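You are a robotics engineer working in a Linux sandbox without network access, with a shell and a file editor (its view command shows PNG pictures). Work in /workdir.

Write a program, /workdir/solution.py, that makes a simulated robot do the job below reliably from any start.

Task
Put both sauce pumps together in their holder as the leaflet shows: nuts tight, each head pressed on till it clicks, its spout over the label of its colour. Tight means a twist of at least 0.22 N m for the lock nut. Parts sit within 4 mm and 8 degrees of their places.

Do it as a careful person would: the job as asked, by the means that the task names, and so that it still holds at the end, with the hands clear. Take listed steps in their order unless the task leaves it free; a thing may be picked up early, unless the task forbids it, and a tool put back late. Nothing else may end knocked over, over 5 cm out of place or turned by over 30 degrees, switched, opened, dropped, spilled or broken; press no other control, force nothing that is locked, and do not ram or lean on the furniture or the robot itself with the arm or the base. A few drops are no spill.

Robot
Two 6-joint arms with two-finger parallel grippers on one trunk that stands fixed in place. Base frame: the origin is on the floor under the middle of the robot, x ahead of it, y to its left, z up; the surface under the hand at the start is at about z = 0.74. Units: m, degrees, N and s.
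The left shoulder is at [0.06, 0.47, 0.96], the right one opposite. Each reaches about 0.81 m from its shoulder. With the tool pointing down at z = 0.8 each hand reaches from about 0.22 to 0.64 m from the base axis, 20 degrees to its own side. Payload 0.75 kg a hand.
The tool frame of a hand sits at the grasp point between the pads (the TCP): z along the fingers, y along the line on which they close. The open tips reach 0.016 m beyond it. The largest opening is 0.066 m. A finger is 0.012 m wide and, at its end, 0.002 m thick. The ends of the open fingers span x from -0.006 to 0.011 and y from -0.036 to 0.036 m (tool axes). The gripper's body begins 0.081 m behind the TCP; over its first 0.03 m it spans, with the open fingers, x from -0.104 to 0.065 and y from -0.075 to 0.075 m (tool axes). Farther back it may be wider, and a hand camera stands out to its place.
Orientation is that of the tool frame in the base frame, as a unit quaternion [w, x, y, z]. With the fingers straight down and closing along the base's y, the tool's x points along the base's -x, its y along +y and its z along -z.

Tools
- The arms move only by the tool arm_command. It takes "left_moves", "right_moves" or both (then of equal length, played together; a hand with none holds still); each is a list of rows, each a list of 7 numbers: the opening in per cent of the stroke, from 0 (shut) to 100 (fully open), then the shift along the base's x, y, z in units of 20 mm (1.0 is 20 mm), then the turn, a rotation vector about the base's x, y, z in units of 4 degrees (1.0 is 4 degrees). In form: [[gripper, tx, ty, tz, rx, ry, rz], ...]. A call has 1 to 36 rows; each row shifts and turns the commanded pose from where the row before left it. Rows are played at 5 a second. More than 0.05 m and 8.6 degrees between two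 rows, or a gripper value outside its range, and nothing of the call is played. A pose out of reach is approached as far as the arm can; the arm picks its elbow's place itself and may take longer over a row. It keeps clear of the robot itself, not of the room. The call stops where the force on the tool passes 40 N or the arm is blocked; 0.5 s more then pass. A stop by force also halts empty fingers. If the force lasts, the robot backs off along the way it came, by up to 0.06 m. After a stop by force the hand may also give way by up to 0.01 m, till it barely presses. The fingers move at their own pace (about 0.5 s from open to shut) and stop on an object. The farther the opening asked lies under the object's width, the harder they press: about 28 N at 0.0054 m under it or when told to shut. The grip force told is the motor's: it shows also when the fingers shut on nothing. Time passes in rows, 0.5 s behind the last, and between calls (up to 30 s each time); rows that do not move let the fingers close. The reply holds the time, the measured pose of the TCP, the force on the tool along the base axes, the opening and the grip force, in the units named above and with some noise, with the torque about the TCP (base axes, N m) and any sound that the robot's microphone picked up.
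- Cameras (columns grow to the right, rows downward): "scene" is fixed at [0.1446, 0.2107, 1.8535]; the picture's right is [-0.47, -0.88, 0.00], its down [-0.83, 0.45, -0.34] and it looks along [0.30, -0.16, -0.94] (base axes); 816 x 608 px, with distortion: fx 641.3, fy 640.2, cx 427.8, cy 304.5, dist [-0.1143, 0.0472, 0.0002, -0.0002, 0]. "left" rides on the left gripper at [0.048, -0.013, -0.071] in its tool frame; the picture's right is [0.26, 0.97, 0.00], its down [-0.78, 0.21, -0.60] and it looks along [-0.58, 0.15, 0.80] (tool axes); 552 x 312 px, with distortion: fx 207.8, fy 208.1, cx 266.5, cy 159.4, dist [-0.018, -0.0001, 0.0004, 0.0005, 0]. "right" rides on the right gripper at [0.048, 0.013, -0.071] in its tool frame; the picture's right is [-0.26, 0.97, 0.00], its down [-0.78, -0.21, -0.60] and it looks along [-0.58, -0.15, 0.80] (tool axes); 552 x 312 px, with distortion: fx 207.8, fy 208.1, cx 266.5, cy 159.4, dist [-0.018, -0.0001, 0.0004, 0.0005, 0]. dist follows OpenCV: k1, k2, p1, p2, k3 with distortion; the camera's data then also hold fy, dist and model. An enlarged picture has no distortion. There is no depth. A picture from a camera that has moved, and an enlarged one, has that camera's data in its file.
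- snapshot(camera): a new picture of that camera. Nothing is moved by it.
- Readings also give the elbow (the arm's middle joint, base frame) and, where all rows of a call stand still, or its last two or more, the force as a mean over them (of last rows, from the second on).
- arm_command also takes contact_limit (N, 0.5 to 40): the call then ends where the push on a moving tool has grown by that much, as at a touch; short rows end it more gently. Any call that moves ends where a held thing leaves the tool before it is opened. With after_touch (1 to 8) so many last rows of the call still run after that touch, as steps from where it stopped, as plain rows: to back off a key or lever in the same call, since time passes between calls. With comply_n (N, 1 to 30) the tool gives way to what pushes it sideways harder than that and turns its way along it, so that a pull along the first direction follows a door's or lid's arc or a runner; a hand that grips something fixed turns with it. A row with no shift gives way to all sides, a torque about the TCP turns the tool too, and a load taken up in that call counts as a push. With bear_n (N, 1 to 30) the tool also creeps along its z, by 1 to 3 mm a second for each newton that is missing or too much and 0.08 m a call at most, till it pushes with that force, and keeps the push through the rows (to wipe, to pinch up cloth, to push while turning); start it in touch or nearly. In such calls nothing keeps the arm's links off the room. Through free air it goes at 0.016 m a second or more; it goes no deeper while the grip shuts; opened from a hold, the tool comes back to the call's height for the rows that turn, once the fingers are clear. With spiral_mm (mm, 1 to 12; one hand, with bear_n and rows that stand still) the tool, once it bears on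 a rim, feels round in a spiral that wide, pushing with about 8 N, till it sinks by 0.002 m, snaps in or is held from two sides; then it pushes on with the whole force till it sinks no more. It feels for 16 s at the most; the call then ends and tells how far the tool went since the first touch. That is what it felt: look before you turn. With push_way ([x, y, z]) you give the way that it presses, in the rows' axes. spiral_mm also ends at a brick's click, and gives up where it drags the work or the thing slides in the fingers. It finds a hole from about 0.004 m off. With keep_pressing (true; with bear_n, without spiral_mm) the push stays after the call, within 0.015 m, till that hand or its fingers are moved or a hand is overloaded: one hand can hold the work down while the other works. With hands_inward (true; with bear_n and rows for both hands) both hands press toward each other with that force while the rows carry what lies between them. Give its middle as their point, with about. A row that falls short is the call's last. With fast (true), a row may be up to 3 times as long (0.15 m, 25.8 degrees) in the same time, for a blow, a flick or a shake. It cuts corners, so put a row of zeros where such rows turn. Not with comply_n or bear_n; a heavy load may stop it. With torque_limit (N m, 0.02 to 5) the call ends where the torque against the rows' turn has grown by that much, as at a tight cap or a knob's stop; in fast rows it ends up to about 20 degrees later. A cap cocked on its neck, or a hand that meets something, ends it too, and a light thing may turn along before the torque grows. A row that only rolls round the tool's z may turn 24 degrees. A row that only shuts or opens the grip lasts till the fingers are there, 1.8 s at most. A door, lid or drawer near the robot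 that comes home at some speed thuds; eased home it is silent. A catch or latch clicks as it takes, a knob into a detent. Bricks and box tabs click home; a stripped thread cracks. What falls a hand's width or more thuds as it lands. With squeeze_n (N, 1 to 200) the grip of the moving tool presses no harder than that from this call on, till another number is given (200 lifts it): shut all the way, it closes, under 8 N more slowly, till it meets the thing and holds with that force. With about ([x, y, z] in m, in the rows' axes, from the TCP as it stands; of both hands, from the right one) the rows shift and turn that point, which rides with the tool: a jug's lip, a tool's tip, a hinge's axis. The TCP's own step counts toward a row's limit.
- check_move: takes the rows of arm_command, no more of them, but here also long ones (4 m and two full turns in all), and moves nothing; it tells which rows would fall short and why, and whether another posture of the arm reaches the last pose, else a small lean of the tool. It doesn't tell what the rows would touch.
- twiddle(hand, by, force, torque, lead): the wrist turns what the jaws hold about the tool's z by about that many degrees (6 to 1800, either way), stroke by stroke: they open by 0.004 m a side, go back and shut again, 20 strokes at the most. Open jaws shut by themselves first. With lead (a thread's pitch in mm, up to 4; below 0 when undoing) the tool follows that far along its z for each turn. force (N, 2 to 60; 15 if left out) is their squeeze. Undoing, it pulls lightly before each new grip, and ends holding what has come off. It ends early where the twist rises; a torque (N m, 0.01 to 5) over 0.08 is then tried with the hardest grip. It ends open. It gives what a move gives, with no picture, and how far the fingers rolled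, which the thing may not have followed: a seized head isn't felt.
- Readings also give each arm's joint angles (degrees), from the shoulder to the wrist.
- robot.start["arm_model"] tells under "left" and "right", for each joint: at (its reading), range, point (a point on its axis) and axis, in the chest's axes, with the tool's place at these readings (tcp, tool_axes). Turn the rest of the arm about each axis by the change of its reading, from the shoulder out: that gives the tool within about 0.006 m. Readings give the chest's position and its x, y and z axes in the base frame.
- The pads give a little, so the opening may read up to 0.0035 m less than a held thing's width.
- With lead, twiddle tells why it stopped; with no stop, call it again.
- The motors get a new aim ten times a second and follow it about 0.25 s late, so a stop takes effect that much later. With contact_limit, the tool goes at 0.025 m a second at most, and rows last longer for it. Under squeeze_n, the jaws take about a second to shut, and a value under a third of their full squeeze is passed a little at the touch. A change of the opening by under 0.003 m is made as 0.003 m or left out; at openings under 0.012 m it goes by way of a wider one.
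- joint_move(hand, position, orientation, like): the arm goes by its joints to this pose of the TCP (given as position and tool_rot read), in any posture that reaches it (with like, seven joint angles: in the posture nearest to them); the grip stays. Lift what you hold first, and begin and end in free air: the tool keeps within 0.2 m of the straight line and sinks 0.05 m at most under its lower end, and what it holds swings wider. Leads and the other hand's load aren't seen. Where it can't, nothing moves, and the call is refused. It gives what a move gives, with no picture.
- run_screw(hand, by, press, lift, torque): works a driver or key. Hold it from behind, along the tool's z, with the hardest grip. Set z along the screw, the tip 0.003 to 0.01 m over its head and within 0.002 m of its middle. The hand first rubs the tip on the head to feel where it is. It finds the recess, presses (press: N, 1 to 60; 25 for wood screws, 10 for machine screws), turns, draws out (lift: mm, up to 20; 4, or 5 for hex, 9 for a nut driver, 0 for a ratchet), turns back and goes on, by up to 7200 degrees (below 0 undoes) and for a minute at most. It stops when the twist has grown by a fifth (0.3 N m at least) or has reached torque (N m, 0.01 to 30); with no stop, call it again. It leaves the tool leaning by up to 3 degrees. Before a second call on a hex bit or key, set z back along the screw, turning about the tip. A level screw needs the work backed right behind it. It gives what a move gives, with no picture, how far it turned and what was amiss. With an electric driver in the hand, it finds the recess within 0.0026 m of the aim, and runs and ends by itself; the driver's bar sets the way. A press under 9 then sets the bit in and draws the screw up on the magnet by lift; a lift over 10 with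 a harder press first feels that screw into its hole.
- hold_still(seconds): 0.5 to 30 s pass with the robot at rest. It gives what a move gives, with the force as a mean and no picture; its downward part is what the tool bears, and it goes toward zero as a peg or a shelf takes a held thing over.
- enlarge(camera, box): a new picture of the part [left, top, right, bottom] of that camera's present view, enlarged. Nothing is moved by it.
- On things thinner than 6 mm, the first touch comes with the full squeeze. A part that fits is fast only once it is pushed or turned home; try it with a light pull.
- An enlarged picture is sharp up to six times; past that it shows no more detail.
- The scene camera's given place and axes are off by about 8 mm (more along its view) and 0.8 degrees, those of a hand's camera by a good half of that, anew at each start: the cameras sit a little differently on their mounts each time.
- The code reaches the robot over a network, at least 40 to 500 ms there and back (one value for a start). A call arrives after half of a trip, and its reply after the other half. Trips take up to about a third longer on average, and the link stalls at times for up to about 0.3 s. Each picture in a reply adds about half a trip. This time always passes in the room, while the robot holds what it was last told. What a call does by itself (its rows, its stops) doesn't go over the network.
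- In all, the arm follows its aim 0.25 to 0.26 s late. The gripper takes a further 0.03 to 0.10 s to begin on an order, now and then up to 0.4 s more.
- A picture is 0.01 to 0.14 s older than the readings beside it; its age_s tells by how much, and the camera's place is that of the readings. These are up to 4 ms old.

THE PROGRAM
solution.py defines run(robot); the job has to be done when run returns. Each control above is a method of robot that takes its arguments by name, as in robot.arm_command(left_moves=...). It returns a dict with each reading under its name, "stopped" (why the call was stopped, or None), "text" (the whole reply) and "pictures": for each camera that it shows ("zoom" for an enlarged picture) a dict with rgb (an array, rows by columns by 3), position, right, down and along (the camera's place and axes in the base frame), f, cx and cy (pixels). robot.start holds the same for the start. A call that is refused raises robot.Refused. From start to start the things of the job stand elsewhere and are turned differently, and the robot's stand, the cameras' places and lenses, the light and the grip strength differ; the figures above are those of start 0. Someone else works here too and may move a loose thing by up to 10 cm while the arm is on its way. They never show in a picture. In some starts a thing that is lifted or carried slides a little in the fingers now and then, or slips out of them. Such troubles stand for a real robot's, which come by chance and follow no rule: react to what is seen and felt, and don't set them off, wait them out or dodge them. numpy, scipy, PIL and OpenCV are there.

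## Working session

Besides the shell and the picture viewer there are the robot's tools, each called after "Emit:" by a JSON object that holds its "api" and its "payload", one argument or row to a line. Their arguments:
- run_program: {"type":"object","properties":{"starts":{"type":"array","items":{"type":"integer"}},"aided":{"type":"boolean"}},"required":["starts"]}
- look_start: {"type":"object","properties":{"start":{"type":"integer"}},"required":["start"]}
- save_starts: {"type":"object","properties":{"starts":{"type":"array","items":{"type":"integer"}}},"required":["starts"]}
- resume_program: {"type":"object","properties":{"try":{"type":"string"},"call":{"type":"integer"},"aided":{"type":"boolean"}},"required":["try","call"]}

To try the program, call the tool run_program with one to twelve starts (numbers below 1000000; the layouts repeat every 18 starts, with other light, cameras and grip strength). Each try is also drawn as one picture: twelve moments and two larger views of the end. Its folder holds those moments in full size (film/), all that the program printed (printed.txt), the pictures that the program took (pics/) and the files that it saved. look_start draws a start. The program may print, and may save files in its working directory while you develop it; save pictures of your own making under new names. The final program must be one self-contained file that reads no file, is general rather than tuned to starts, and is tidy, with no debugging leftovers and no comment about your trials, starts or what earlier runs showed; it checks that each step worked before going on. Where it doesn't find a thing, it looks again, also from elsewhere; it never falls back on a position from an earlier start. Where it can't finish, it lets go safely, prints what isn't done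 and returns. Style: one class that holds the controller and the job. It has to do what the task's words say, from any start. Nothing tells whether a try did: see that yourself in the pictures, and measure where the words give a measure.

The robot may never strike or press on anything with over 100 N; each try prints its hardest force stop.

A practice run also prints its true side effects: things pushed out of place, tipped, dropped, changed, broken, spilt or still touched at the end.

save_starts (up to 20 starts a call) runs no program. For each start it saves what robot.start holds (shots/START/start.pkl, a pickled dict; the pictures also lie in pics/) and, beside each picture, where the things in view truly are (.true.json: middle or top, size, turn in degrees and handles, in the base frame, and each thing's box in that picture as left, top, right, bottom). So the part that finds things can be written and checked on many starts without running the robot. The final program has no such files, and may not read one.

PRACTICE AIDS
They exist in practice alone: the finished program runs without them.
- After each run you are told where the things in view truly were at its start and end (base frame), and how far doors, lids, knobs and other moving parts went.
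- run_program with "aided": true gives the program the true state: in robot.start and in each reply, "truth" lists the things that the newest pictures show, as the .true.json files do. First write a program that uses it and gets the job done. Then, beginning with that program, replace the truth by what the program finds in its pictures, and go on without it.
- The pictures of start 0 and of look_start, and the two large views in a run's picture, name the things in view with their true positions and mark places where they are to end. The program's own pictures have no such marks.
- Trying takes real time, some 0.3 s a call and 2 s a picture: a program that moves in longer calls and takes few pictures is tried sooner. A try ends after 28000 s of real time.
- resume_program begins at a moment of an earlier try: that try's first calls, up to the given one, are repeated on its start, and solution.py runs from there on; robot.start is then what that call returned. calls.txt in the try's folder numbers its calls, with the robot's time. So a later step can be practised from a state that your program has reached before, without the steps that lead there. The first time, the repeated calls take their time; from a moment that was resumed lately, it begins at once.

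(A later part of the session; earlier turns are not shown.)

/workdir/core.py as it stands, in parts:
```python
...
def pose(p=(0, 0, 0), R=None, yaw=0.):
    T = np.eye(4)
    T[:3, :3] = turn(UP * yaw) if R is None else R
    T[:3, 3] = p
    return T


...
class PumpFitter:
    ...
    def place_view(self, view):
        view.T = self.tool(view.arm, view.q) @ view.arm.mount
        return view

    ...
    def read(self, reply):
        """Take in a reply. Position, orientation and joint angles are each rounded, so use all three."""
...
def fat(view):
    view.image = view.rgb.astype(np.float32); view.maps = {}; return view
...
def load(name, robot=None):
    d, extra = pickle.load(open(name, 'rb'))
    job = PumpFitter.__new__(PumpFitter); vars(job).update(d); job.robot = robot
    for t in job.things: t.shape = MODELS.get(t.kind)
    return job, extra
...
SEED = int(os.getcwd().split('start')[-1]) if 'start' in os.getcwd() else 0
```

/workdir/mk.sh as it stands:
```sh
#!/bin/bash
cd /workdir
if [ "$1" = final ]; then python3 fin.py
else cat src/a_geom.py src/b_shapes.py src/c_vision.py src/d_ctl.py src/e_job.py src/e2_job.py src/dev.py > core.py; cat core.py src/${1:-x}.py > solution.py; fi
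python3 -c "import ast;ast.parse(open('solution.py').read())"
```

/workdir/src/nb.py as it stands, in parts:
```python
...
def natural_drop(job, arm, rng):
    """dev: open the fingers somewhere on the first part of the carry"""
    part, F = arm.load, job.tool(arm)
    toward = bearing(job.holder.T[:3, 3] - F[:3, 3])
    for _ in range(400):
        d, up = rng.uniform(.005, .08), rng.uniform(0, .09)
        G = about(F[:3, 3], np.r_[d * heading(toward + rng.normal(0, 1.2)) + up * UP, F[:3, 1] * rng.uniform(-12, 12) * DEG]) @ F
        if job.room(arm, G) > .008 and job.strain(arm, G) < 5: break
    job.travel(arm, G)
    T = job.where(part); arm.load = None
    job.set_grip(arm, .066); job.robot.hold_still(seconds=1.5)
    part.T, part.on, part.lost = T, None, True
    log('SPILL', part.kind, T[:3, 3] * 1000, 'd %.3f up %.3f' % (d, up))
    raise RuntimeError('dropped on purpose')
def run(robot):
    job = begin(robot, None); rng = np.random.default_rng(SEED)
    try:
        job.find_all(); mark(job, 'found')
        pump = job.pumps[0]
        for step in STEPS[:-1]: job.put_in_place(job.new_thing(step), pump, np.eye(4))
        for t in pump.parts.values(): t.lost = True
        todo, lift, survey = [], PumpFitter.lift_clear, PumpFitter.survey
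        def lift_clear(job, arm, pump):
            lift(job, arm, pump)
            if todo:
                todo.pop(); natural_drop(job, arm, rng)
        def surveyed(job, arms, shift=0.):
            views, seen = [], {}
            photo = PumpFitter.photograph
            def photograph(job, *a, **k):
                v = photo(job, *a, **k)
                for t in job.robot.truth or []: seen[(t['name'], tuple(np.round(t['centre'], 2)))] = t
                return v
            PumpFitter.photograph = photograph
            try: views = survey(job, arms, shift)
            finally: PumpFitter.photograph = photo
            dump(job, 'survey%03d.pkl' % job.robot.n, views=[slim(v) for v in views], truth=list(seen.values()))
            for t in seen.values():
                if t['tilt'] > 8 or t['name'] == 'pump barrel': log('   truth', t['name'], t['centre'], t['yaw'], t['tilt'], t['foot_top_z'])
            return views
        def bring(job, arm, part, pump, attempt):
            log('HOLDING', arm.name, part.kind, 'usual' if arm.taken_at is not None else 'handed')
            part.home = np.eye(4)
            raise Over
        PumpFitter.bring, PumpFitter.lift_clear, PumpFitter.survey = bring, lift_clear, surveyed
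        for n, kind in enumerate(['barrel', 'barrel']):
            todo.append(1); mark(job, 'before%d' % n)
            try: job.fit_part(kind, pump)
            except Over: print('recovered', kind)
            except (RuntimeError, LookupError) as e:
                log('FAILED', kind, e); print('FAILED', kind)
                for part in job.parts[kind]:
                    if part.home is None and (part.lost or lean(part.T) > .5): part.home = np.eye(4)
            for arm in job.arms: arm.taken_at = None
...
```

```bash
cd /workdir && python3 - <<'EOF'
s = open('src/nb.py').read()
s = s.replace("        for t in pump.parts.values(): t.lost = True\n", "        for t in pump.parts.values(): t.lost = True\n        pump.parts['jar'].on, pump.parts['jar'].T = None, pose((.43, -.02, .752))\n")
s = s.replace("enumerate(['barrel', 'barrel'])", "enumerate(['barrel', 'barrel', ('red head', 'yellow head')[SEED % 2]])")
s = s.replace("rng.uniform(0, .09)", "rng.uniform(0, .09) + .04 * ('head' in part.kind)")
s = s.replace("if t['tilt'] > 8 or t['name'] == 'pump barrel'", "if t['tilt'] > 8 or t['name'] == 'pump barrel' or 'head' in t['name']")
open('src/nb.py', 'w').write(s)
EOF
./mk.sh nb && rm -rf runs/045_*/o runs/04[45]_*/pics runs/044_*/o && echo built
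```

```text
built
```

Emit:
{"api": "run_program", "payload": {
  "starts": [603,605,606,608,610,611,612,613,614,615],
  "aided": true
}}

```text
start 603: the program ran to its end; ended at 569 s after 227 calls; force stops 0; side effects: sp ball1 on the floor; picture: runs/046_start603/film.png
truly, at the start (base frame, m): sauce pump holder middle [0.391, 0.008, 0.787], turned -101.0 degrees; square sauce jar middle [0.579, 0.407, 0.8], turned -16.0 degrees; jar cover middle [0.396, 0.384, 0.76], turned 179.0 degrees; pump barrel middle [0.535, -0.191, 0.808], turned -90.0 degrees; pump plunger middle [0.57, -0.402, 0.795], turned 145.0 degrees; return spring middle [0.46, -0.191, 0.775], turned -90.0 degrees; valve ball middle [0.39, -0.191, 0.753], turned -90.0 degrees; portion collar middle [0.315, -0.191, 0.752], turned -90.0 degrees; square sauce jar middle [0.554, 0.271, 0.8], turned -89.0 degrees; jar cover middle [0.404, 0.267, 0.76], turned -89.0 degrees; pump barrel middle [0.535, -0.256, 0.808], turned -90.0 degrees; pump plunger middle [0.527, -0.472, 0.79], turned -105.0 degrees; return spring middle [0.46, -0.256, 0.775], turned -90.0 degrees; valve ball middle [0.39, -0.256, 0.753], turned -90.0 degrees; portion collar middle [0.315, -0.256, 0.752], turned -90.0 degrees; lock nut middle [0.45, -0.313, 0.757], turned -90.0 degrees
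truly, at the end (base frame, m): sauce pump holder middle [0.391, 0.008, 0.787], turned -101.0 degrees; square sauce jar middle [0.579, 0.407, 0.8], turned -16.0 degrees; jar cover middle [0.396, 0.384, 0.76], turned 179.0 degrees; pump barrel middle [0.346, -0.385, 0.808], turned -29.0 degrees; pump plunger middle [0.57, -0.402, 0.795], turned 145.0 degrees; return spring middle [0.46, -0.19, 0.775], turned -95.0 degrees; valve ball middle [0.39, -0.191, 0.753], turned -90.0 degrees; portion collar middle [0.315, -0.191, 0.752], turned -90.0 degrees; square sauce jar middle [0.554, 0.271, 0.8], turned -89.0 degrees; jar cover middle [0.404, 0.267, 0.76], turned -89.0 degrees; pump barrel middle [0.453, -0.219, 0.763], turned -80.0 degrees; pump plunger middle [0.527, -0.472, 0.79], turned -105.0 degrees; return spring middle [0.46, -0.256, 0.775], turned -87.0 degrees; valve ball middle [-0.361, -0.561, 0.008], turned -139.0 degrees; portion collar middle [0.315, -0.256, 0.752], turned -90.0 degrees; lock nut middle [0.45, -0.313, 0.757], turned -90.0 degrees
Setting in the barrel: dropped on purpose.
recovered barrel
Setting in the barrel: dropped on purpose.
Setting in the barrel: the barrel is out of reach.
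Setting in the barrel: the barrel is out of reach.
Setting in the barrel: the barrel is out of reach.
Setting in the barrel: the barrel is out of reach.
Setting in the barrel: the barrel is out of reach.
Setting in the barrel: the barrel is out of reach.
Setting in the barrel: the barrel is out of reach.
Setting in the barrel: the barrel is out of reach.
Setting in the barrel: the barrel is out of reach.
FAILED barrel
Setting in the yellow head: dropped on purpose.
recovered yellow head

start 605: the program ran to its end; ended at 613 s after 238 calls; force stops 0; side effects: none; picture: runs/046_start605/film.png
truly, at the start (base frame, m): sauce pump holder middle [0.502, 0.069, 0.787], turned -88.0 degrees; square sauce jar middle [0.506, 0.494, 0.8], turned 54.0 degrees; jar cover middle [0.377, 0.458, 0.76], turned -94.0 degrees; pump barrel middle [0.585, -0.141, 0.808], turned -90.0 degrees; pump plunger middle [0.556, -0.284, 0.795], turned 41.0 degrees; return spring middle [0.51, -0.141, 0.775], turned -90.0 degrees; valve ball middle [0.44, -0.141, 0.753], turned -90.0 degrees; portion collar middle [0.365, -0.141, 0.752], turned -90.0 degrees; square sauce jar middle [0.586, 0.35, 0.8], turned -133.0 degrees; jar cover middle [0.42, 0.341, 0.76], turned -85.0 degrees; pump barrel middle [0.585, -0.206, 0.808], turned -90.0 degrees; pump plunger middle [0.611, -0.415, 0.79], turned -63.0 degrees; return spring middle [0.51, -0.206, 0.775], turned -90.0 degrees; valve ball middle [0.44, -0.206, 0.753], turned -90.0 degrees; portion collar middle [0.365, -0.206, 0.752], turned -90.0 degrees; lock nut middle [0.5, -0.263, 0.757], turned -90.0 degrees
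truly, at the end (base frame, m): sauce pump holder middle [0.502, 0.069, 0.787], turned -88.0 degrees; square sauce jar middle [0.506, 0.494, 0.8], turned 54.0 degrees; jar cover middle [0.377, 0.458, 0.76], turned -94.0 degrees; pump barrel middle [0.348, 0.22, 0.803], turned -63.0 degrees; pump plunger middle [0.556, -0.284, 0.795], turned 41.0 degrees; return spring middle [0.509, -0.142, 0.775], turned -50.0 degrees; valve ball middle [0.44, -0.141, 0.753], turned -90.0 degrees; portion collar middle [0.365, -0.141, 0.752], turned -90.0 degrees; square sauce jar middle [0.586, 0.35, 0.8], turned -133.0 degrees; jar cover middle [0.42, 0.341, 0.76], turned -85.0 degrees; pump barrel middle [0.326, -0.309, 0.765], turned -178.0 degrees; pump plunger middle [0.611, -0.415, 0.79], turned -63.0 degrees; return spring middle [0.51, -0.206, 0.775], turned -90.0 degrees; valve ball middle [0.44, -0.206, 0.753], turned -90.0 degrees; portion collar middle [0.365, -0.206, 0.752], turned -90.0 degrees; lock nut middle [0.5, -0.263, 0.757], turned -90.0 degrees
Setting in the barrel: dropped on purpose.
recovered barrel
Setting in the barrel: dropped on purpose.
recovered barrel
Setting in the yellow head: dropped on purpose.
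FAILED yellow head

start 606: the program ran to its end; ended at 581 s after 239 calls; force stops 0; side effects: none; picture: runs/046_start606/film.png
truly, at the start (base frame, m): sauce pump holder middle [0.483, 0.066, 0.787], turned 24.0 degrees; square sauce jar middle [0.54, 0.449, 0.8], turned -85.0 degrees; jar cover middle [0.391, 0.434, 0.76], turned -85.0 degrees; pump barrel middle [0.535, -0.141, 0.808], turned -90.0 degrees; pump plunger middle [0.52, -0.315, 0.795], turned 79.0 degrees; return spring middle [0.46, -0.141, 0.775], turned -90.0 degrees; valve ball middle [0.39, -0.141, 0.753], turned -90.0 degrees; portion collar middle [0.315, -0.141, 0.752], turned -90.0 degrees; square sauce jar middle [0.57, 0.344, 0.8], turned 1.0 degrees; jar cover middle [0.404, 0.299, 0.76], turned -85.0 degrees; pump barrel middle [0.535, -0.206, 0.808], turned -90.0 degrees; pump plunger middle [0.561, -0.368, 0.795], turned 163.0 degrees; return spring middle [0.46, -0.206, 0.775], turned -90.0 degrees; valve ball middle [0.39, -0.206, 0.753], turned -90.0 degrees; portion collar middle [0.315, -0.206, 0.752], turned -90.0 degrees; lock nut middle [0.45, -0.263, 0.757], turned -90.0 degrees
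truly, at the end (base frame, m): sauce pump holder middle [0.483, 0.066, 0.787], turned 24.0 degrees; square sauce jar middle [0.54, 0.449, 0.8], turned -85.0 degrees; jar cover middle [0.391, 0.434, 0.76], turned -85.0 degrees; pump barrel middle [0.479, 0.206, 0.803], turned 52.0 degrees; pump plunger middle [0.524, -0.314, 0.795], turned 78.0 degrees; return spring middle [0.46, -0.141, 0.775], turned -90.0 degrees; valve ball middle [0.39, -0.141, 0.753], turned -90.0 degrees; portion collar middle [0.315, -0.141, 0.752], turned -90.0 degrees; square sauce jar middle [0.57, 0.344, 0.8], turned 1.0 degrees; jar cover middle [0.404, 0.299, 0.76], turned -85.0 degrees; pump barrel middle [0.493, -0.3, 0.763], turned -171.0 degrees; pump plunger middle [0.561, -0.368, 0.795], turned 163.0 degrees; return spring middle [0.46, -0.206, 0.775], turned -90.0 degrees; valve ball middle [0.39, -0.206, 0.753], turned -90.0 degrees; portion collar middle [0.315, -0.206, 0.752], turned -90.0 degrees; lock nut middle [0.449, -0.263, 0.757], turned -90.0 degrees
Setting in the barrel: dropped on purpose.
recovered barrel
Setting in the barrel: dropped on purpose.
recovered barrel
Setting in the red head: dropped on purpose.
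recovered red head

start 608: the program ran to its end; ended at 652 s after 253 calls; force stops 0; side effects: none; picture: runs/046_start608/film.png
truly, at the start (base frame, m): sauce pump holder middle [0.438, 0.016, 0.787], turned 92.0 degrees; square sauce jar middle [0.58, 0.394, 0.8], turned 163.0 degrees; jar cover middle [0.372, 0.436, 0.76], turned -5.0 degrees; pump barrel middle [0.535, -0.191, 0.808], turned -90.0 degrees; return spring middle [0.46, -0.191, 0.775], turned -90.0 degrees; valve ball middle [0.39, -0.191, 0.753], turned -90.0 degrees; portion collar middle [0.315, -0.191, 0.752], turned -90.0 degrees; square sauce jar middle [0.535, 0.266, 0.8], turned -95.0 degrees; jar cover middle [0.386, 0.279, 0.76], turned -95.0 degrees; pump barrel middle [0.535, -0.256, 0.808], turned -90.0 degrees; pump plunger middle [0.565, -0.483, 0.79], turned 123.0 degrees; return spring middle [0.46, -0.256, 0.775], turned -90.0 degrees; valve ball middle [0.39, -0.256, 0.753], turned -90.0 degrees; portion collar middle [0.315, -0.256, 0.752], turned -90.0 degrees; lock nut middle [0.45, -0.313, 0.757], turned -90.0 degrees; red pump head middle [0.338, -0.321, 0.758], turned -90.0 degrees
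truly, at the end (base frame, m): sauce pump holder middle [0.438, 0.016, 0.787], turned 92.0 degrees; square sauce jar middle [0.58, 0.394, 0.8], turned 163.0 degrees; jar cover middle [0.372, 0.436, 0.76], turned -5.0 degrees; pump barrel middle [0.344, -0.385, 0.808], turned -30.0 degrees; pump plunger middle [0.507, -0.462, 0.79], turned -3.0 degrees; return spring middle [0.46, -0.192, 0.775], turned -99.0 degrees; valve ball middle [0.39, -0.191, 0.753], turned -90.0 degrees; portion collar middle [0.315, -0.191, 0.752], turned -90.0 degrees; square sauce jar middle [0.536, 0.266, 0.8], turned -95.0 degrees; jar cover middle [0.391, 0.283, 0.76], turned -99.0 degrees; pump barrel middle [0.449, -0.158, 0.767], turned 42.0 degrees; pump plunger middle [0.565, -0.483, 0.79], turned 123.0 degrees; return spring middle [0.46, -0.256, 0.775], turned -90.0 degrees; valve ball middle [0.39, -0.256, 0.753], turned -90.0 degrees; portion collar middle [0.314, -0.254, 0.752], turned -85.0 degrees; lock nut middle [0.45, -0.313, 0.757], turned -90.0 degrees
Setting in the barrel: dropped on purpose.
recovered barrel
Setting in the barrel: dropped on purpose.
FAILED barrel
Setting in the red head: dropped on purpose.
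recovered red head

start 610: the program ran to its end; ended at 568 s after 224 calls; force stops 0; side effects: none; picture: runs/046_start610/film.png
truly, at the start (base frame, m): sauce pump holder middle [0.38, 0.01, 0.787], turned -26.0 degrees; square sauce jar middle [0.526, 0.421, 0.8], turned -98.0 degrees; jar cover middle [0.384, 0.437, 0.76], turned -10.0 degrees; pump barrel middle [0.535, -0.191, 0.808], turned -90.0 degrees; pump plunger middle [0.574, -0.468, 0.79], turned 83.0 degrees; return spring middle [0.46, -0.191, 0.775], turned -90.0 degrees; valve ball middle [0.39, -0.191, 0.753], turned -90.0 degrees; portion collar middle [0.315, -0.191, 0.752], turned -90.0 degrees; square sauce jar middle [0.474, 0.272, 0.8], turned -117.0 degrees; jar cover middle [0.323, 0.297, 0.76], turned -6.0 degrees; pump barrel middle [0.535, -0.256, 0.808], turned -90.0 degrees; pump plunger middle [0.535, -0.391, 0.795], turned -90.0 degrees; return spring middle [0.46, -0.256, 0.775], turned -90.0 degrees; valve ball middle [0.39, -0.256, 0.753], turned -90.0 degrees; portion collar middle [0.315, -0.256, 0.752], turned -90.0 degrees; lock nut middle [0.45, -0.313, 0.757], turned -90.0 degrees
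truly, at the end (base frame, m): sauce pump holder middle [0.38, 0.01, 0.787], turned -26.0 degrees; square sauce jar middle [0.526, 0.421, 0.8], turned -98.0 degrees; jar cover middle [0.384, 0.437, 0.76], turned -10.0 degrees; pump barrel middle [0.345, -0.381, 0.808], turned -31.0 degrees; pump plunger middle [0.574, -0.468, 0.79], turned 83.0 degrees; return spring middle [0.465, -0.187, 0.775], turned -91.0 degrees; valve ball middle [0.395, -0.186, 0.753], turned -91.0 degrees; portion collar middle [0.32, -0.186, 0.752], turned -91.0 degrees; square sauce jar middle [0.474, 0.272, 0.8], turned -117.0 degrees; jar cover middle [0.323, 0.297, 0.76], turned -6.0 degrees; pump barrel middle [0.353, 0.225, 0.808], turned -7.0 degrees; pump plunger middle [0.538, -0.388, 0.795], turned -91.0 degrees; return spring middle [0.464, -0.252, 0.775], turned -91.0 degrees; valve ball middle [0.395, -0.251, 0.753], turned -99.0 degrees; portion collar middle [0.319, -0.251, 0.752], turned -90.0 degrees; lock nut middle [0.454, -0.309, 0.757], turned -90.0 degrees
Setting in the barrel: dropped on purpose.
recovered barrel
Setting in the barrel: dropped on purpose.
recovered barrel
Setting in the red head: dropped on purpose.
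recovered red head

start 611: the program ran to its end; ended at 898 s after 361 calls; force stops 0; side effects: sp head1 on the floor; picture: runs/046_start611/film.png
truly, at the start (base frame, m): sauce pump holder middle [0.48, 0.096, 0.787], turned 6.0 degrees; square sauce jar middle [0.59, 0.49, 0.8], turned 171.0 degrees; jar cover middle [0.392, 0.478, 0.76], turned 107.0 degrees; pump barrel middle [0.574, -0.143, 0.808], turned -91.0 degrees; pump plunger middle [0.571, -0.278, 0.795], turned -91.0 degrees; return spring middle [0.499, -0.141, 0.775], turned -91.0 degrees; valve ball middle [0.429, -0.139, 0.753], turned -91.0 degrees; portion collar middle [0.354, -0.138, 0.752], turned -91.0 degrees; square sauce jar middle [0.532, 0.328, 0.8], turned -26.0 degrees; jar cover middle [0.402, 0.336, 0.76], turned -91.0 degrees; pump barrel middle [0.573, -0.208, 0.808], turned -91.0 degrees; pump plunger middle [0.577, -0.371, 0.795], turned 110.0 degrees; return spring middle [0.498, -0.206, 0.775], turned -91.0 degrees; valve ball middle [0.428, -0.204, 0.753], turned -91.0 degrees; portion collar middle [0.353, -0.203, 0.752], turned -91.0 degrees; lock nut middle [0.486, -0.263, 0.757], turned -91.0 degrees
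truly, at the end (base frame, m): sauce pump holder middle [0.48, 0.096, 0.787], turned 6.0 degrees; square sauce jar middle [0.59, 0.49, 0.8], turned 171.0 degrees; jar cover middle [0.392, 0.478, 0.76], turned 107.0 degrees; pump barrel middle [0.345, 0.226, 0.803], turned 101.0 degrees; pump plunger middle [0.571, -0.277, 0.795], turned -91.0 degrees; return spring middle [0.498, -0.14, 0.775], turned -102.0 degrees; valve ball middle [0.428, -0.14, 0.753], turned -91.0 degrees; portion collar middle [0.354, -0.138, 0.752], turned -91.0 degrees; square sauce jar middle [0.532, 0.328, 0.8], turned -26.0 degrees; jar cover middle [0.402, 0.336, 0.76], turned -91.0 degrees; pump barrel middle [0.575, -0.221, 0.809], turned -92.0 degrees; pump plunger middle [0.576, -0.371, 0.795], turned 110.0 degrees; return spring middle [0.496, -0.205, 0.775], turned -102.0 degrees; valve ball middle [0.427, -0.205, 0.753], turned -91.0 degrees; portion collar middle [0.352, -0.203, 0.752], turned -91.0 degrees; lock nut middle [0.486, -0.263, 0.757], turned -91.0 degrees
Setting in the barrel: dropped on purpose.
Setting in the barrel: the barrel is not where it was.
recovered barrel
Setting in the barrel: the barrel is out of reach.
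Setting in the barrel: the barrel is out of reach.
Setting in the barrel: the barrel is out of reach.
Setting in the barrel: the barrel is out of reach.
Setting in the barrel: the barrel is out of reach.
Setting in the barrel: the barrel is out of reach.
Setting in the barrel: the barrel is out of reach.
Setting in the barrel: the barrel is out of reach.
Setting in the barrel: the barrel is out of reach.
Setting in the barrel: the barrel is out of reach.
FAILED barrel
Setting in the yellow head: dropped on purpose.
Setting in the yellow head: dropped on purpose.
FAILED yellow head

start 612: the program ran to its end; ended at 1242 s after 509 calls; force stops 0; side effects: none; picture: runs/046_start612/film.png
truly, at the start (base frame, m): sauce pump holder middle [0.422, 0.013, 0.787], turned 85.0 degrees; square sauce jar middle [0.562, 0.402, 0.8], turned 143.0 degrees; jar cover middle [0.388, 0.397, 0.76], turned -92.0 degrees; pump barrel middle [0.535, -0.191, 0.808], turned -90.0 degrees; pump plunger middle [0.535, -0.326, 0.795], turned -90.0 degrees; return spring middle [0.46, -0.191, 0.775], turned -90.0 degrees; valve ball middle [0.39, -0.191, 0.753], turned -90.0 degrees; portion collar middle [0.315, -0.191, 0.752], turned -90.0 degrees; square sauce jar middle [0.533, 0.255, 0.8], turned -92.0 degrees; jar cover middle [0.368, 0.261, 0.76], turned 179.0 degrees; pump barrel middle [0.535, -0.256, 0.808], turned -90.0 degrees; pump plunger middle [0.572, -0.416, 0.795], turned -75.0 degrees; return spring middle [0.46, -0.256, 0.775], turned -90.0 degrees; valve ball middle [0.39, -0.256, 0.753], turned -90.0 degrees; portion collar middle [0.315, -0.256, 0.752], turned -90.0 degrees; lock nut middle [0.45, -0.313, 0.757], turned -90.0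 degrees
truly, at the end (base frame, m): sauce pump holder middle [0.422, 0.013, 0.787], turned 85.0 degrees; square sauce jar middle [0.562, 0.402, 0.8], turned 143.0 degrees; jar cover middle [0.388, 0.397, 0.76], turned -92.0 degrees; pump barrel middle [0.349, -0.373, 0.808], turned -31.0 degrees; pump plunger middle [0.535, -0.326, 0.795], turned -90.0 degrees; return spring middle [0.46, -0.191, 0.775], turned -90.0 degrees; valve ball middle [0.39, -0.191, 0.753], turned -90.0 degrees; portion collar middle [0.315, -0.191, 0.752], turned -90.0 degrees; square sauce jar middle [0.533, 0.255, 0.8], turned -92.0 degrees; jar cover middle [0.368, 0.261, 0.76], turned 179.0 degrees; pump barrel middle [0.757, -0.438, 0.758], turned -82.0 degrees; pump plunger middle [0.572, -0.416, 0.795], turned -75.0 degrees; return spring middle [0.46, -0.256, 0.775], turned -90.0 degrees; valve ball middle [0.39, -0.256, 0.753], turned -90.0 degrees; portion collar middle [0.315, -0.256, 0.752], turned -90.0 degrees; lock nut middle [0.45, -0.313, 0.757], turned -90.0 degrees
Setting in the barrel: dropped on purpose.
Setting in the barrel: the barrel is not where it was.
Setting in the barrel: the barrel is not where it was.
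recovered barrel
Setting in the barrel: dropped on purpose.
FAILED barrel
Setting in the red head: dropped on purpose.
FAILED red head

start 613: the program ran to its end; ended at 823 s after 351 calls; force stops 0; side effects: sp barrel1 on the floor; picture: runs/046_start613/film.png
truly, at the start (base frame, m): sauce pump holder middle [0.525, 0.066, 0.787], turned 73.0 degrees; square sauce jar middle [0.548, 0.48, 0.8], turned -87.0 degrees; jar cover middle [0.44, 0.45, 0.76], turned 6.0 degrees; pump barrel middle [0.585, -0.141, 0.808], turned -90.0 degrees; pump plunger middle [0.602, -0.401, 0.79], turned -100.0 degrees; return spring middle [0.51, -0.141, 0.775], turned -90.0 degrees; valve ball middle [0.44, -0.141, 0.753], turned -90.0 degrees; portion collar middle [0.365, -0.141, 0.752], turned -90.0 degrees; square sauce jar middle [0.555, 0.345, 0.8], turned -87.0 degrees; jar cover middle [0.406, 0.336, 0.76], turned -87.0 degrees; pump barrel middle [0.585, -0.206, 0.808], turned -90.0 degrees; pump plunger middle [0.566, -0.301, 0.795], turned 142.0 degrees; return spring middle [0.51, -0.206, 0.775], turned -90.0 degrees; valve ball middle [0.44, -0.206, 0.753], turned -90.0 degrees; portion collar middle [0.365, -0.206, 0.752], turned -90.0 degrees; lock nut middle [0.5, -0.263, 0.757], turned -90.0 degrees
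truly, at the end (base frame, m): sauce pump holder middle [0.525, 0.066, 0.787], turned 73.0 degrees; square sauce jar middle [0.548, 0.48, 0.8], turned -87.0 degrees; jar cover middle [0.44, 0.45, 0.76], turned 6.0 degrees; pump barrel middle [0.326, -0.3, 0.765], turned -6.0 degrees; pump plunger middle [0.602, -0.401, 0.79], turned -100.0 degrees; return spring middle [0.51, -0.141, 0.775], turned -90.0 degrees; valve ball middle [0.44, -0.141, 0.753], turned -136.0 degrees; portion collar middle [0.355, -0.136, 0.752], turned -97.0 degrees; square sauce jar middle [0.555, 0.345, 0.8], turned -87.0 degrees; jar cover middle [0.406, 0.336, 0.76], turned -87.0 degrees; pump barrel middle [0.182, -0.211, 0.018], turned -39.0 degrees; pump plunger middle [0.566, -0.301, 0.795], turned 142.0 degrees; return spring middle [0.51, -0.206, 0.775], turned -90.0 degrees; valve ball middle [0.44, -0.206, 0.753], turned -90.0 degrees; portion collar middle [0.365, -0.206, 0.752], turned -90.0 degrees; lock nut middle [0.5, -0.263, 0.757], turned -90.0 degrees
Setting in the barrel: dropped on purpose.
recovered barrel
FAILED barrel
Setting in the yellow head: dropped on purpose.
Setting in the yellow head: dropped on purpose.
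FAILED yellow head

start 614: the program ran to its end; ended at 629 s after 242 calls; force stops 0; side effects: none; picture: runs/046_start614/film.png
truly, at the start (base frame, m): sauce pump holder middle [0.395, -0.002, 0.787], turned -6.0 degrees; square sauce jar middle [0.53, 0.386, 0.8], turned -99.0 degrees; jar cover middle [0.363, 0.398, 0.76], turned -101.0 degrees; pump barrel middle [0.519, -0.193, 0.808], turned -88.0 degrees; pump plunger middle [0.55, -0.362, 0.795], turned -166.0 degrees; return spring middle [0.444, -0.196, 0.775], turned -88.0 degrees; valve ball middle [0.374, -0.198, 0.753], turned -88.0 degrees; portion collar middle [0.299, -0.201, 0.752], turned -88.0 degrees; square sauce jar middle [0.51, 0.252, 0.8], turned -99.0 degrees; jar cover middle [0.361, 0.274, 0.76], turned -99.0 degrees; pump barrel middle [0.521, -0.258, 0.808], turned -88.0 degrees; pump plunger middle [0.543, -0.42, 0.795], turned -32.0 degrees; return spring middle [0.446, -0.261, 0.775], turned -88.0 degrees; valve ball middle [0.376, -0.263, 0.753], turned -88.0 degrees; portion collar middle [0.301, -0.266, 0.752], turned -88.0 degrees; lock nut middle [0.438, -0.318, 0.757], turned -88.0 degrees
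truly, at the end (base frame, m): sauce pump holder middle [0.395, -0.002, 0.787], turned -6.0 degrees; square sauce jar middle [0.53, 0.386, 0.8], turned -99.0 degrees; jar cover middle [0.363, 0.398, 0.76], turned -101.0 degrees; pump barrel middle [0.338, -0.383, 0.808], turned -28.0 degrees; pump plunger middle [0.55, -0.362, 0.795], turned -166.0 degrees; return spring middle [0.444, -0.196, 0.775], turned -88.0 degrees; valve ball middle [0.374, -0.198, 0.753], turned -88.0 degrees; portion collar middle [0.299, -0.201, 0.752], turned -88.0 degrees; square sauce jar middle [0.51, 0.252, 0.8], turned -99.0 degrees; jar cover middle [0.364, 0.282, 0.76], turned -101.0 degrees; pump barrel middle [0.416, 0.21, 0.808], turned -76.0 degrees; pump plunger middle [0.543, -0.42, 0.795], turned -32.0 degrees; return spring middle [0.446, -0.261, 0.775], turned -88.0 degrees; valve ball middle [0.376, -0.263, 0.753], turned -88.0 degrees; portion collar middle [0.301, -0.266, 0.752], turned -88.0 degrees; lock nut middle [0.438, -0.318, 0.757], turned -88.0 degrees
Setting in the barrel: dropped on purpose.
recovered barrel
Setting in the barrel: dropped on purpose.
recovered barrel
Setting in the red head: dropped on purpose.
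recovered red head

start 615: the program ran to its end; ended at 683 s after 272 calls; force stops 0; side effects: none; picture: runs/046_start615/film.png
truly, at the start (base frame, m): sauce pump holder middle [0.444, 0.054, 0.787], turned 24.0 degrees; square sauce jar middle [0.578, 0.434, 0.8], turned -176.0 degrees; jar cover middle [0.36, 0.476, 0.76], turned 109.0 degrees; pump barrel middle [0.585, -0.141, 0.808], turned -90.0 degrees; pump plunger middle [0.596, -0.426, 0.79], turned -125.0 degrees; return spring middle [0.51, -0.141, 0.775], turned -90.0 degrees; valve ball middle [0.44, -0.141, 0.753], turned -90.0 degrees; portion collar middle [0.365, -0.141, 0.752], turned -90.0 degrees; square sauce jar middle [0.547, 0.324, 0.8], turned -88.0 degrees; jar cover middle [0.377, 0.324, 0.76], turned 94.0 degrees; pump barrel middle [0.585, -0.206, 0.808], turned -90.0 degrees; pump plunger middle [0.585, -0.341, 0.795], turned -90.0 degrees; return spring middle [0.51, -0.206, 0.775], turned -90.0 degrees; valve ball middle [0.44, -0.206, 0.753], turned -90.0 degrees; portion collar middle [0.365, -0.206, 0.752], turned -90.0 degrees; lock nut middle [0.5, -0.263, 0.757], turned -90.0 degrees
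truly, at the end (base frame, m): sauce pump holder middle [0.444, 0.054, 0.787], turned 24.0 degrees; square sauce jar middle [0.58, 0.438, 0.8], turned -177.0 degrees; jar cover middle [0.363, 0.483, 0.76], turned 108.0 degrees; pump barrel middle [0.325, -0.317, 0.764], turned 0.0 degrees; pump plunger middle [0.596, -0.426, 0.79], turned -125.0 degrees; return spring middle [0.507, -0.14, 0.775], turned -90.0 degrees; valve ball middle [0.437, -0.14, 0.753], turned -93.0 degrees; portion collar middle [0.362, -0.141, 0.752], turned -90.0 degrees; square sauce jar middle [0.548, 0.328, 0.8], turned -89.0 degrees; jar cover middle [0.378, 0.33, 0.76], turned 93.0 degrees; pump barrel middle [0.508, -0.196, 0.82], turned 9.0 degrees; pump plunger middle [0.583, -0.339, 0.795], turned -90.0 degrees; return spring middle [0.509, -0.205, 0.775], turned -96.0 degrees; valve ball middle [0.437, -0.205, 0.753], turned -92.0 degrees; portion collar middle [0.363, -0.206, 0.752], turned -90.0 degrees; lock nut middle [0.498, -0.263, 0.757], turned -90.0 degrees
Setting in the barrel: dropped on purpose.
recovered barrel
Setting in the barrel: dropped on purpose.
FAILED barrel
Setting in the yellow head: dropped on purpose.
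recovered yellow head
```

```bash
cd /workdir; for s in 603 605 608 611 612 613 615; do echo "=== $s"; sed -n '/mark before0/,$p' runs/046_start$s/log.txt | grep  "SPILL\|TROUBLE\|HOLDING\|spare hold\|FAILED\|STOP\|truth.* [0-9][0-9]* \[\|meeting" | grep -v " 0 \[0.7" | cut -c1-130 | uniq | awk '!seen[$0]++ || /SPILL|HOLD|FAIL/' ; done
```

```text
=== 603
SPILL barrel [ 556.33 -239.25  864.71] d 0.005 up 0.085
TROUBLE dropped on purpose
   truth pump barrel [0.475, -0.233, 0.773] -101.0 97 [0.742, 0.804]
HOLDING right barrel usual
  meeting 216 cost 0.8
  spare hold right 0.7410510473997391 [0.   0.   0.04] 15
SPILL barrel [ 537.06 -221.93  858.83] d 0.021 up 0.041
   truth pump barrel [0.453, -0.219, 0.763] -80.0 88 [0.733, 0.794]
   truth valve ball [-0.361, -0.561, 0.008] -139.0 101 [-0.003, 0.019]
   truth pump barrel [0.454, -0.226, 0.763] -79.0 88 [0.738, 0.789]
  meeting 0 cost 20.0
TROUBLE the barrel is out of reach
FAILED barrel the barrel could not be set in
SPILL yellow head [ 357.98 -464.94  879.96] d 0.025 up 0.104
  meeting 133 cost 0.8
  spare hold right 2.475331638256664 (0.05, 0, 0.018) 25
  meeting 137 cost 1.0
HOLDING left yellow head handed
=== 605
SPILL barrel [ 591.1  -191.04  851.48] d 0.013 up 0.074
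TROUBLE dropped on purpose
HOLDING right barrel usual
SPILL barrel [ 557.96 -135.25  804.42] d 0.028 up 0.026
   truth pump barrel [0.488, -0.103, 0.767] -108.0 84 [0.733, 0.801]
   truth pump barrel [0.326, -0.309, 0.765] -178.0 86 [0.734, 0.795]
  meeting 135 cost 0.6
  spare hold right 2.2754508787510255 [0.   0.   0.06] 20
  meeting 125 cost 0.7
HOLDING left barrel handed
SPILL yellow head [ 362.34 -391.98  891.67] d 0.028 up 0.115
FAILED yellow head the yellow head was not found again
=== 608
SPILL barrel [ 585.77 -240.65  852.05] d 0.044 up 0.072
TROUBLE dropped on purpose
   truth pump barrel [0.523, -0.224, 0.771] -95.0 95 [0.736, 0.805]
   truth red pump head [0.338, -0.321, 0.758] -90.0 3 [0.742, 0.775]
HOLDING right barrel usual
  meeting 216 cost 0.6
  spare hold right 0.5158072579384103 [0.   0.   0.04] 0
SPILL barrel [ 529.6  -171.19  870.15] d 0.079 up 0.055
   truth pump barrel [0.449, -0.158, 0.767] 42.0 84 [0.736, 0.797]
FAILED barrel the barrel was not found again
SPILL red head [ 368.89 -316.71  881.9 ] d 0.016 up 0.098
   truth red pump head [0.318, -0.28, 0.759] 114.0 180 [0.745, 0.773]
  meeting 143 cost 1.5
  spare hold right 2.3016647489956226 (0.05, 0, 0.018) 0
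  meeting 142 cost 1.6
HOLDING left red head handed
=== 611
SPILL barrel [543.   -92.5  851.03] d 0.059 up 0.073
TROUBLE dropped on purpose
   truth pump barrel [0.526, -0.176, 0.763] -4.0 88 [0.731, 0.794]
   truth pump barrel [0.576, -0.222, 0.809] -92.0 17 [0.742, 0.877]
TROUBLE the barrel is not where it was
  meeting 64 cost 0.5
  spare hold right 2.5753514787050378 [0.   0.   0.06] 25
  meeting 62 cost 0.7
HOLDING left barrel handed
   truth pump barrel [0.575, -0.221, 0.809] -92.0 16 [0.742, 0.877]
TROUBLE the barrel is out of reach
FAILED barrel the barrel could not be set in
SPILL yellow head [ 409.46 -389.96  877.3 ] d 0.040 up 0.101
  meeting 21 cost 1.0
  spare hold right 0.9674724238553833 (0.05, 0, 0.018) 0
SPILL yellow head [ 256.56 -400.38  871.5 ] d 0.040 up 0.070
FAILED yellow head the yellow head was not found again
=== 612
SPILL barrel [ 535.22 -237.39  808.63] d 0.017 up 0.028
TROUBLE dropped on purpose
   truth pump barrel [0.536, -0.185, 0.809] -90.0 6 [0.744, 0.874]
   truth pump barrel [0.534, -0.223, 0.824] -91.0 10 [0.759, 0.89]
TROUBLE the barrel is not where it was
   truth pump barrel [0.539, -0.177, 0.809] -89.0 16 [0.742, 0.877]
   truth pump barrel [0.548, -0.208, 0.827] -50.0 14 [0.759, 0.895]
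   truth pump barrel [0.538, -0.179, 0.809] -90.0 14 [0.742, 0.877]
   truth pump barrel [0.618, -0.183, 0.765] -78.0 94 [0.736, 0.794]
HOLDING right barrel usual
  meeting 216 cost 0.5
  spare hold right 0.0024110381089207985 [0.   0.   0.06] 30
SPILL barrel [ 525.71 -202.73  821.98] d 0.044 up 0.024
   truth pump barrel [0.757, -0.438, 0.758] -82.0 88 [0.73, 0.785]
FAILED barrel the barrel was not found again
SPILL red head [ 331.32 -301.15  829.01] d 0.055 up 0.045
FAILED red head the red head was not found again
=== 613
SPILL barrel [ 565.22 -135.3   865.56] d 0.067 up 0.072
TROUBLE dropped on purpose
   truth valve ball [0.44, -0.141, 0.753] -136.0 54 [0.741, 0.765]
   truth pump barrel [0.182, -0.211, 0.018] -39.0 88 [-0.012, 0.048]
HOLDING right barrel usual
   truth pump barrel [0.326, -0.303, 0.765] -6.0 86 [0.733, 0.797]
FAILED barrel the barrel was not found again
SPILL yellow head [ 391.41 -370.86  902.48] d 0.055 up 0.126
   truth pump barrel [0.326, -0.303, 0.765] -7.0 86 [0.733, 0.796]
  meeting 132 cost 1.6
  spare hold right 2.1509220162486677 (0.04, 0, 0.018) 40
SPILL yellow head [ 385.59 -266.85  854.46] d 0.071 up 0.043
   truth pump barrel [0.326, -0.3, 0.765] -6.0 86 [0.733, 0.796]
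FAILED yellow head the yellow head was not found again
=== 615
SPILL barrel [ 526.14 -154.42  808.03] d 0.079 up 0.029
TROUBLE dropped on purpose
   truth pump barrel [0.542, -0.228, 0.763] 1.0 88 [0.736, 0.791]
HOLDING right barrel usual
  meeting 64 cost 0.5
  spare hold right 5.907238641460406 [0.   0.   0.06] 15
SPILL barrel [ 502.83 -135.41  856.57] d 0.035 up 0.072
   truth pump barrel [0.325, -0.317, 0.764] 0.0 86 [0.735, 0.794]
   truth pump barrel [0.508, -0.196, 0.82] 9.0 90 [0.795, 0.846]
FAILED barrel the barrel was not found again
SPILL yellow head [ 356.85 -398.65  857.54] d 0.023 up 0.083
  meeting 143 cost 1.4
  spare hold right 1.3696516189887618 (0.05, 0, 0.018) 15
  meeting 142 cost 1.5
HOLDING left yellow head handed
```

```bash
cd /workdir && for s in 605 612 613 608; do ls runs/046_start$s/survey*| tr '\n' ' '; echo; done; cat > t26.py <<'EOF'
import sys, os
os.chdir('/workdir'); exec(open('core.py').read())
rows = []
for f in sys.argv[1:]:
    job, e = load(f)
    views = [job.place_view(fat(v)) for v in e['views']][-8:]
    rows.append(np.hstack([cv2.resize(views[i].image.astype(np.uint8), None, fx=1.1, fy=1.1, interpolation=cv2.INTER_CUBIC)[::-1, ::-1, ::-1] for i in (1, 2, 7)]))
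cv2.imwrite('v/a.png', np.vstack(rows))
EOF
python3 t26.py $(ls runs/046_start605/survey* | tail -2 | head -1) $(ls runs/046_start612/survey* | tail -2| head -1) $(ls runs/046_start613/survey* | tail -2| head -1) $(ls runs/046_start608/survey* | sed -n 2p)
```

```text
runs/046_start605/survey071.pkl runs/046_start605/survey131.pkl runs/046_start605/survey202.pkl runs/046_start605/survey236.pkl 
runs/046_start612/survey071.pkl runs/046_start612/survey114.pkl runs/046_start612/survey154.pkl runs/046_start612/survey205.pkl runs/046_start612/survey239.pkl runs/046_start612/survey267.pkl runs/046_start612/survey288.pkl runs/046_start612/survey344.pkl runs/046_start612/survey387.pkl runs/046_start612/survey438.pkl runs/046_start612/survey489.pkl 
runs/046_start613/survey073.pkl runs/046_start613/survey116.pkl runs/046_start613/survey168.pkl runs/046_start613/survey202.pkl runs/046_start613/survey254.pkl runs/046_start613/survey296.pkl runs/046_start613/survey339.pkl 
runs/046_start608/survey071.pkl runs/046_start608/survey126.pkl runs/046_start608/survey160.pkl runs/046_start608/survey211.pkl 
```

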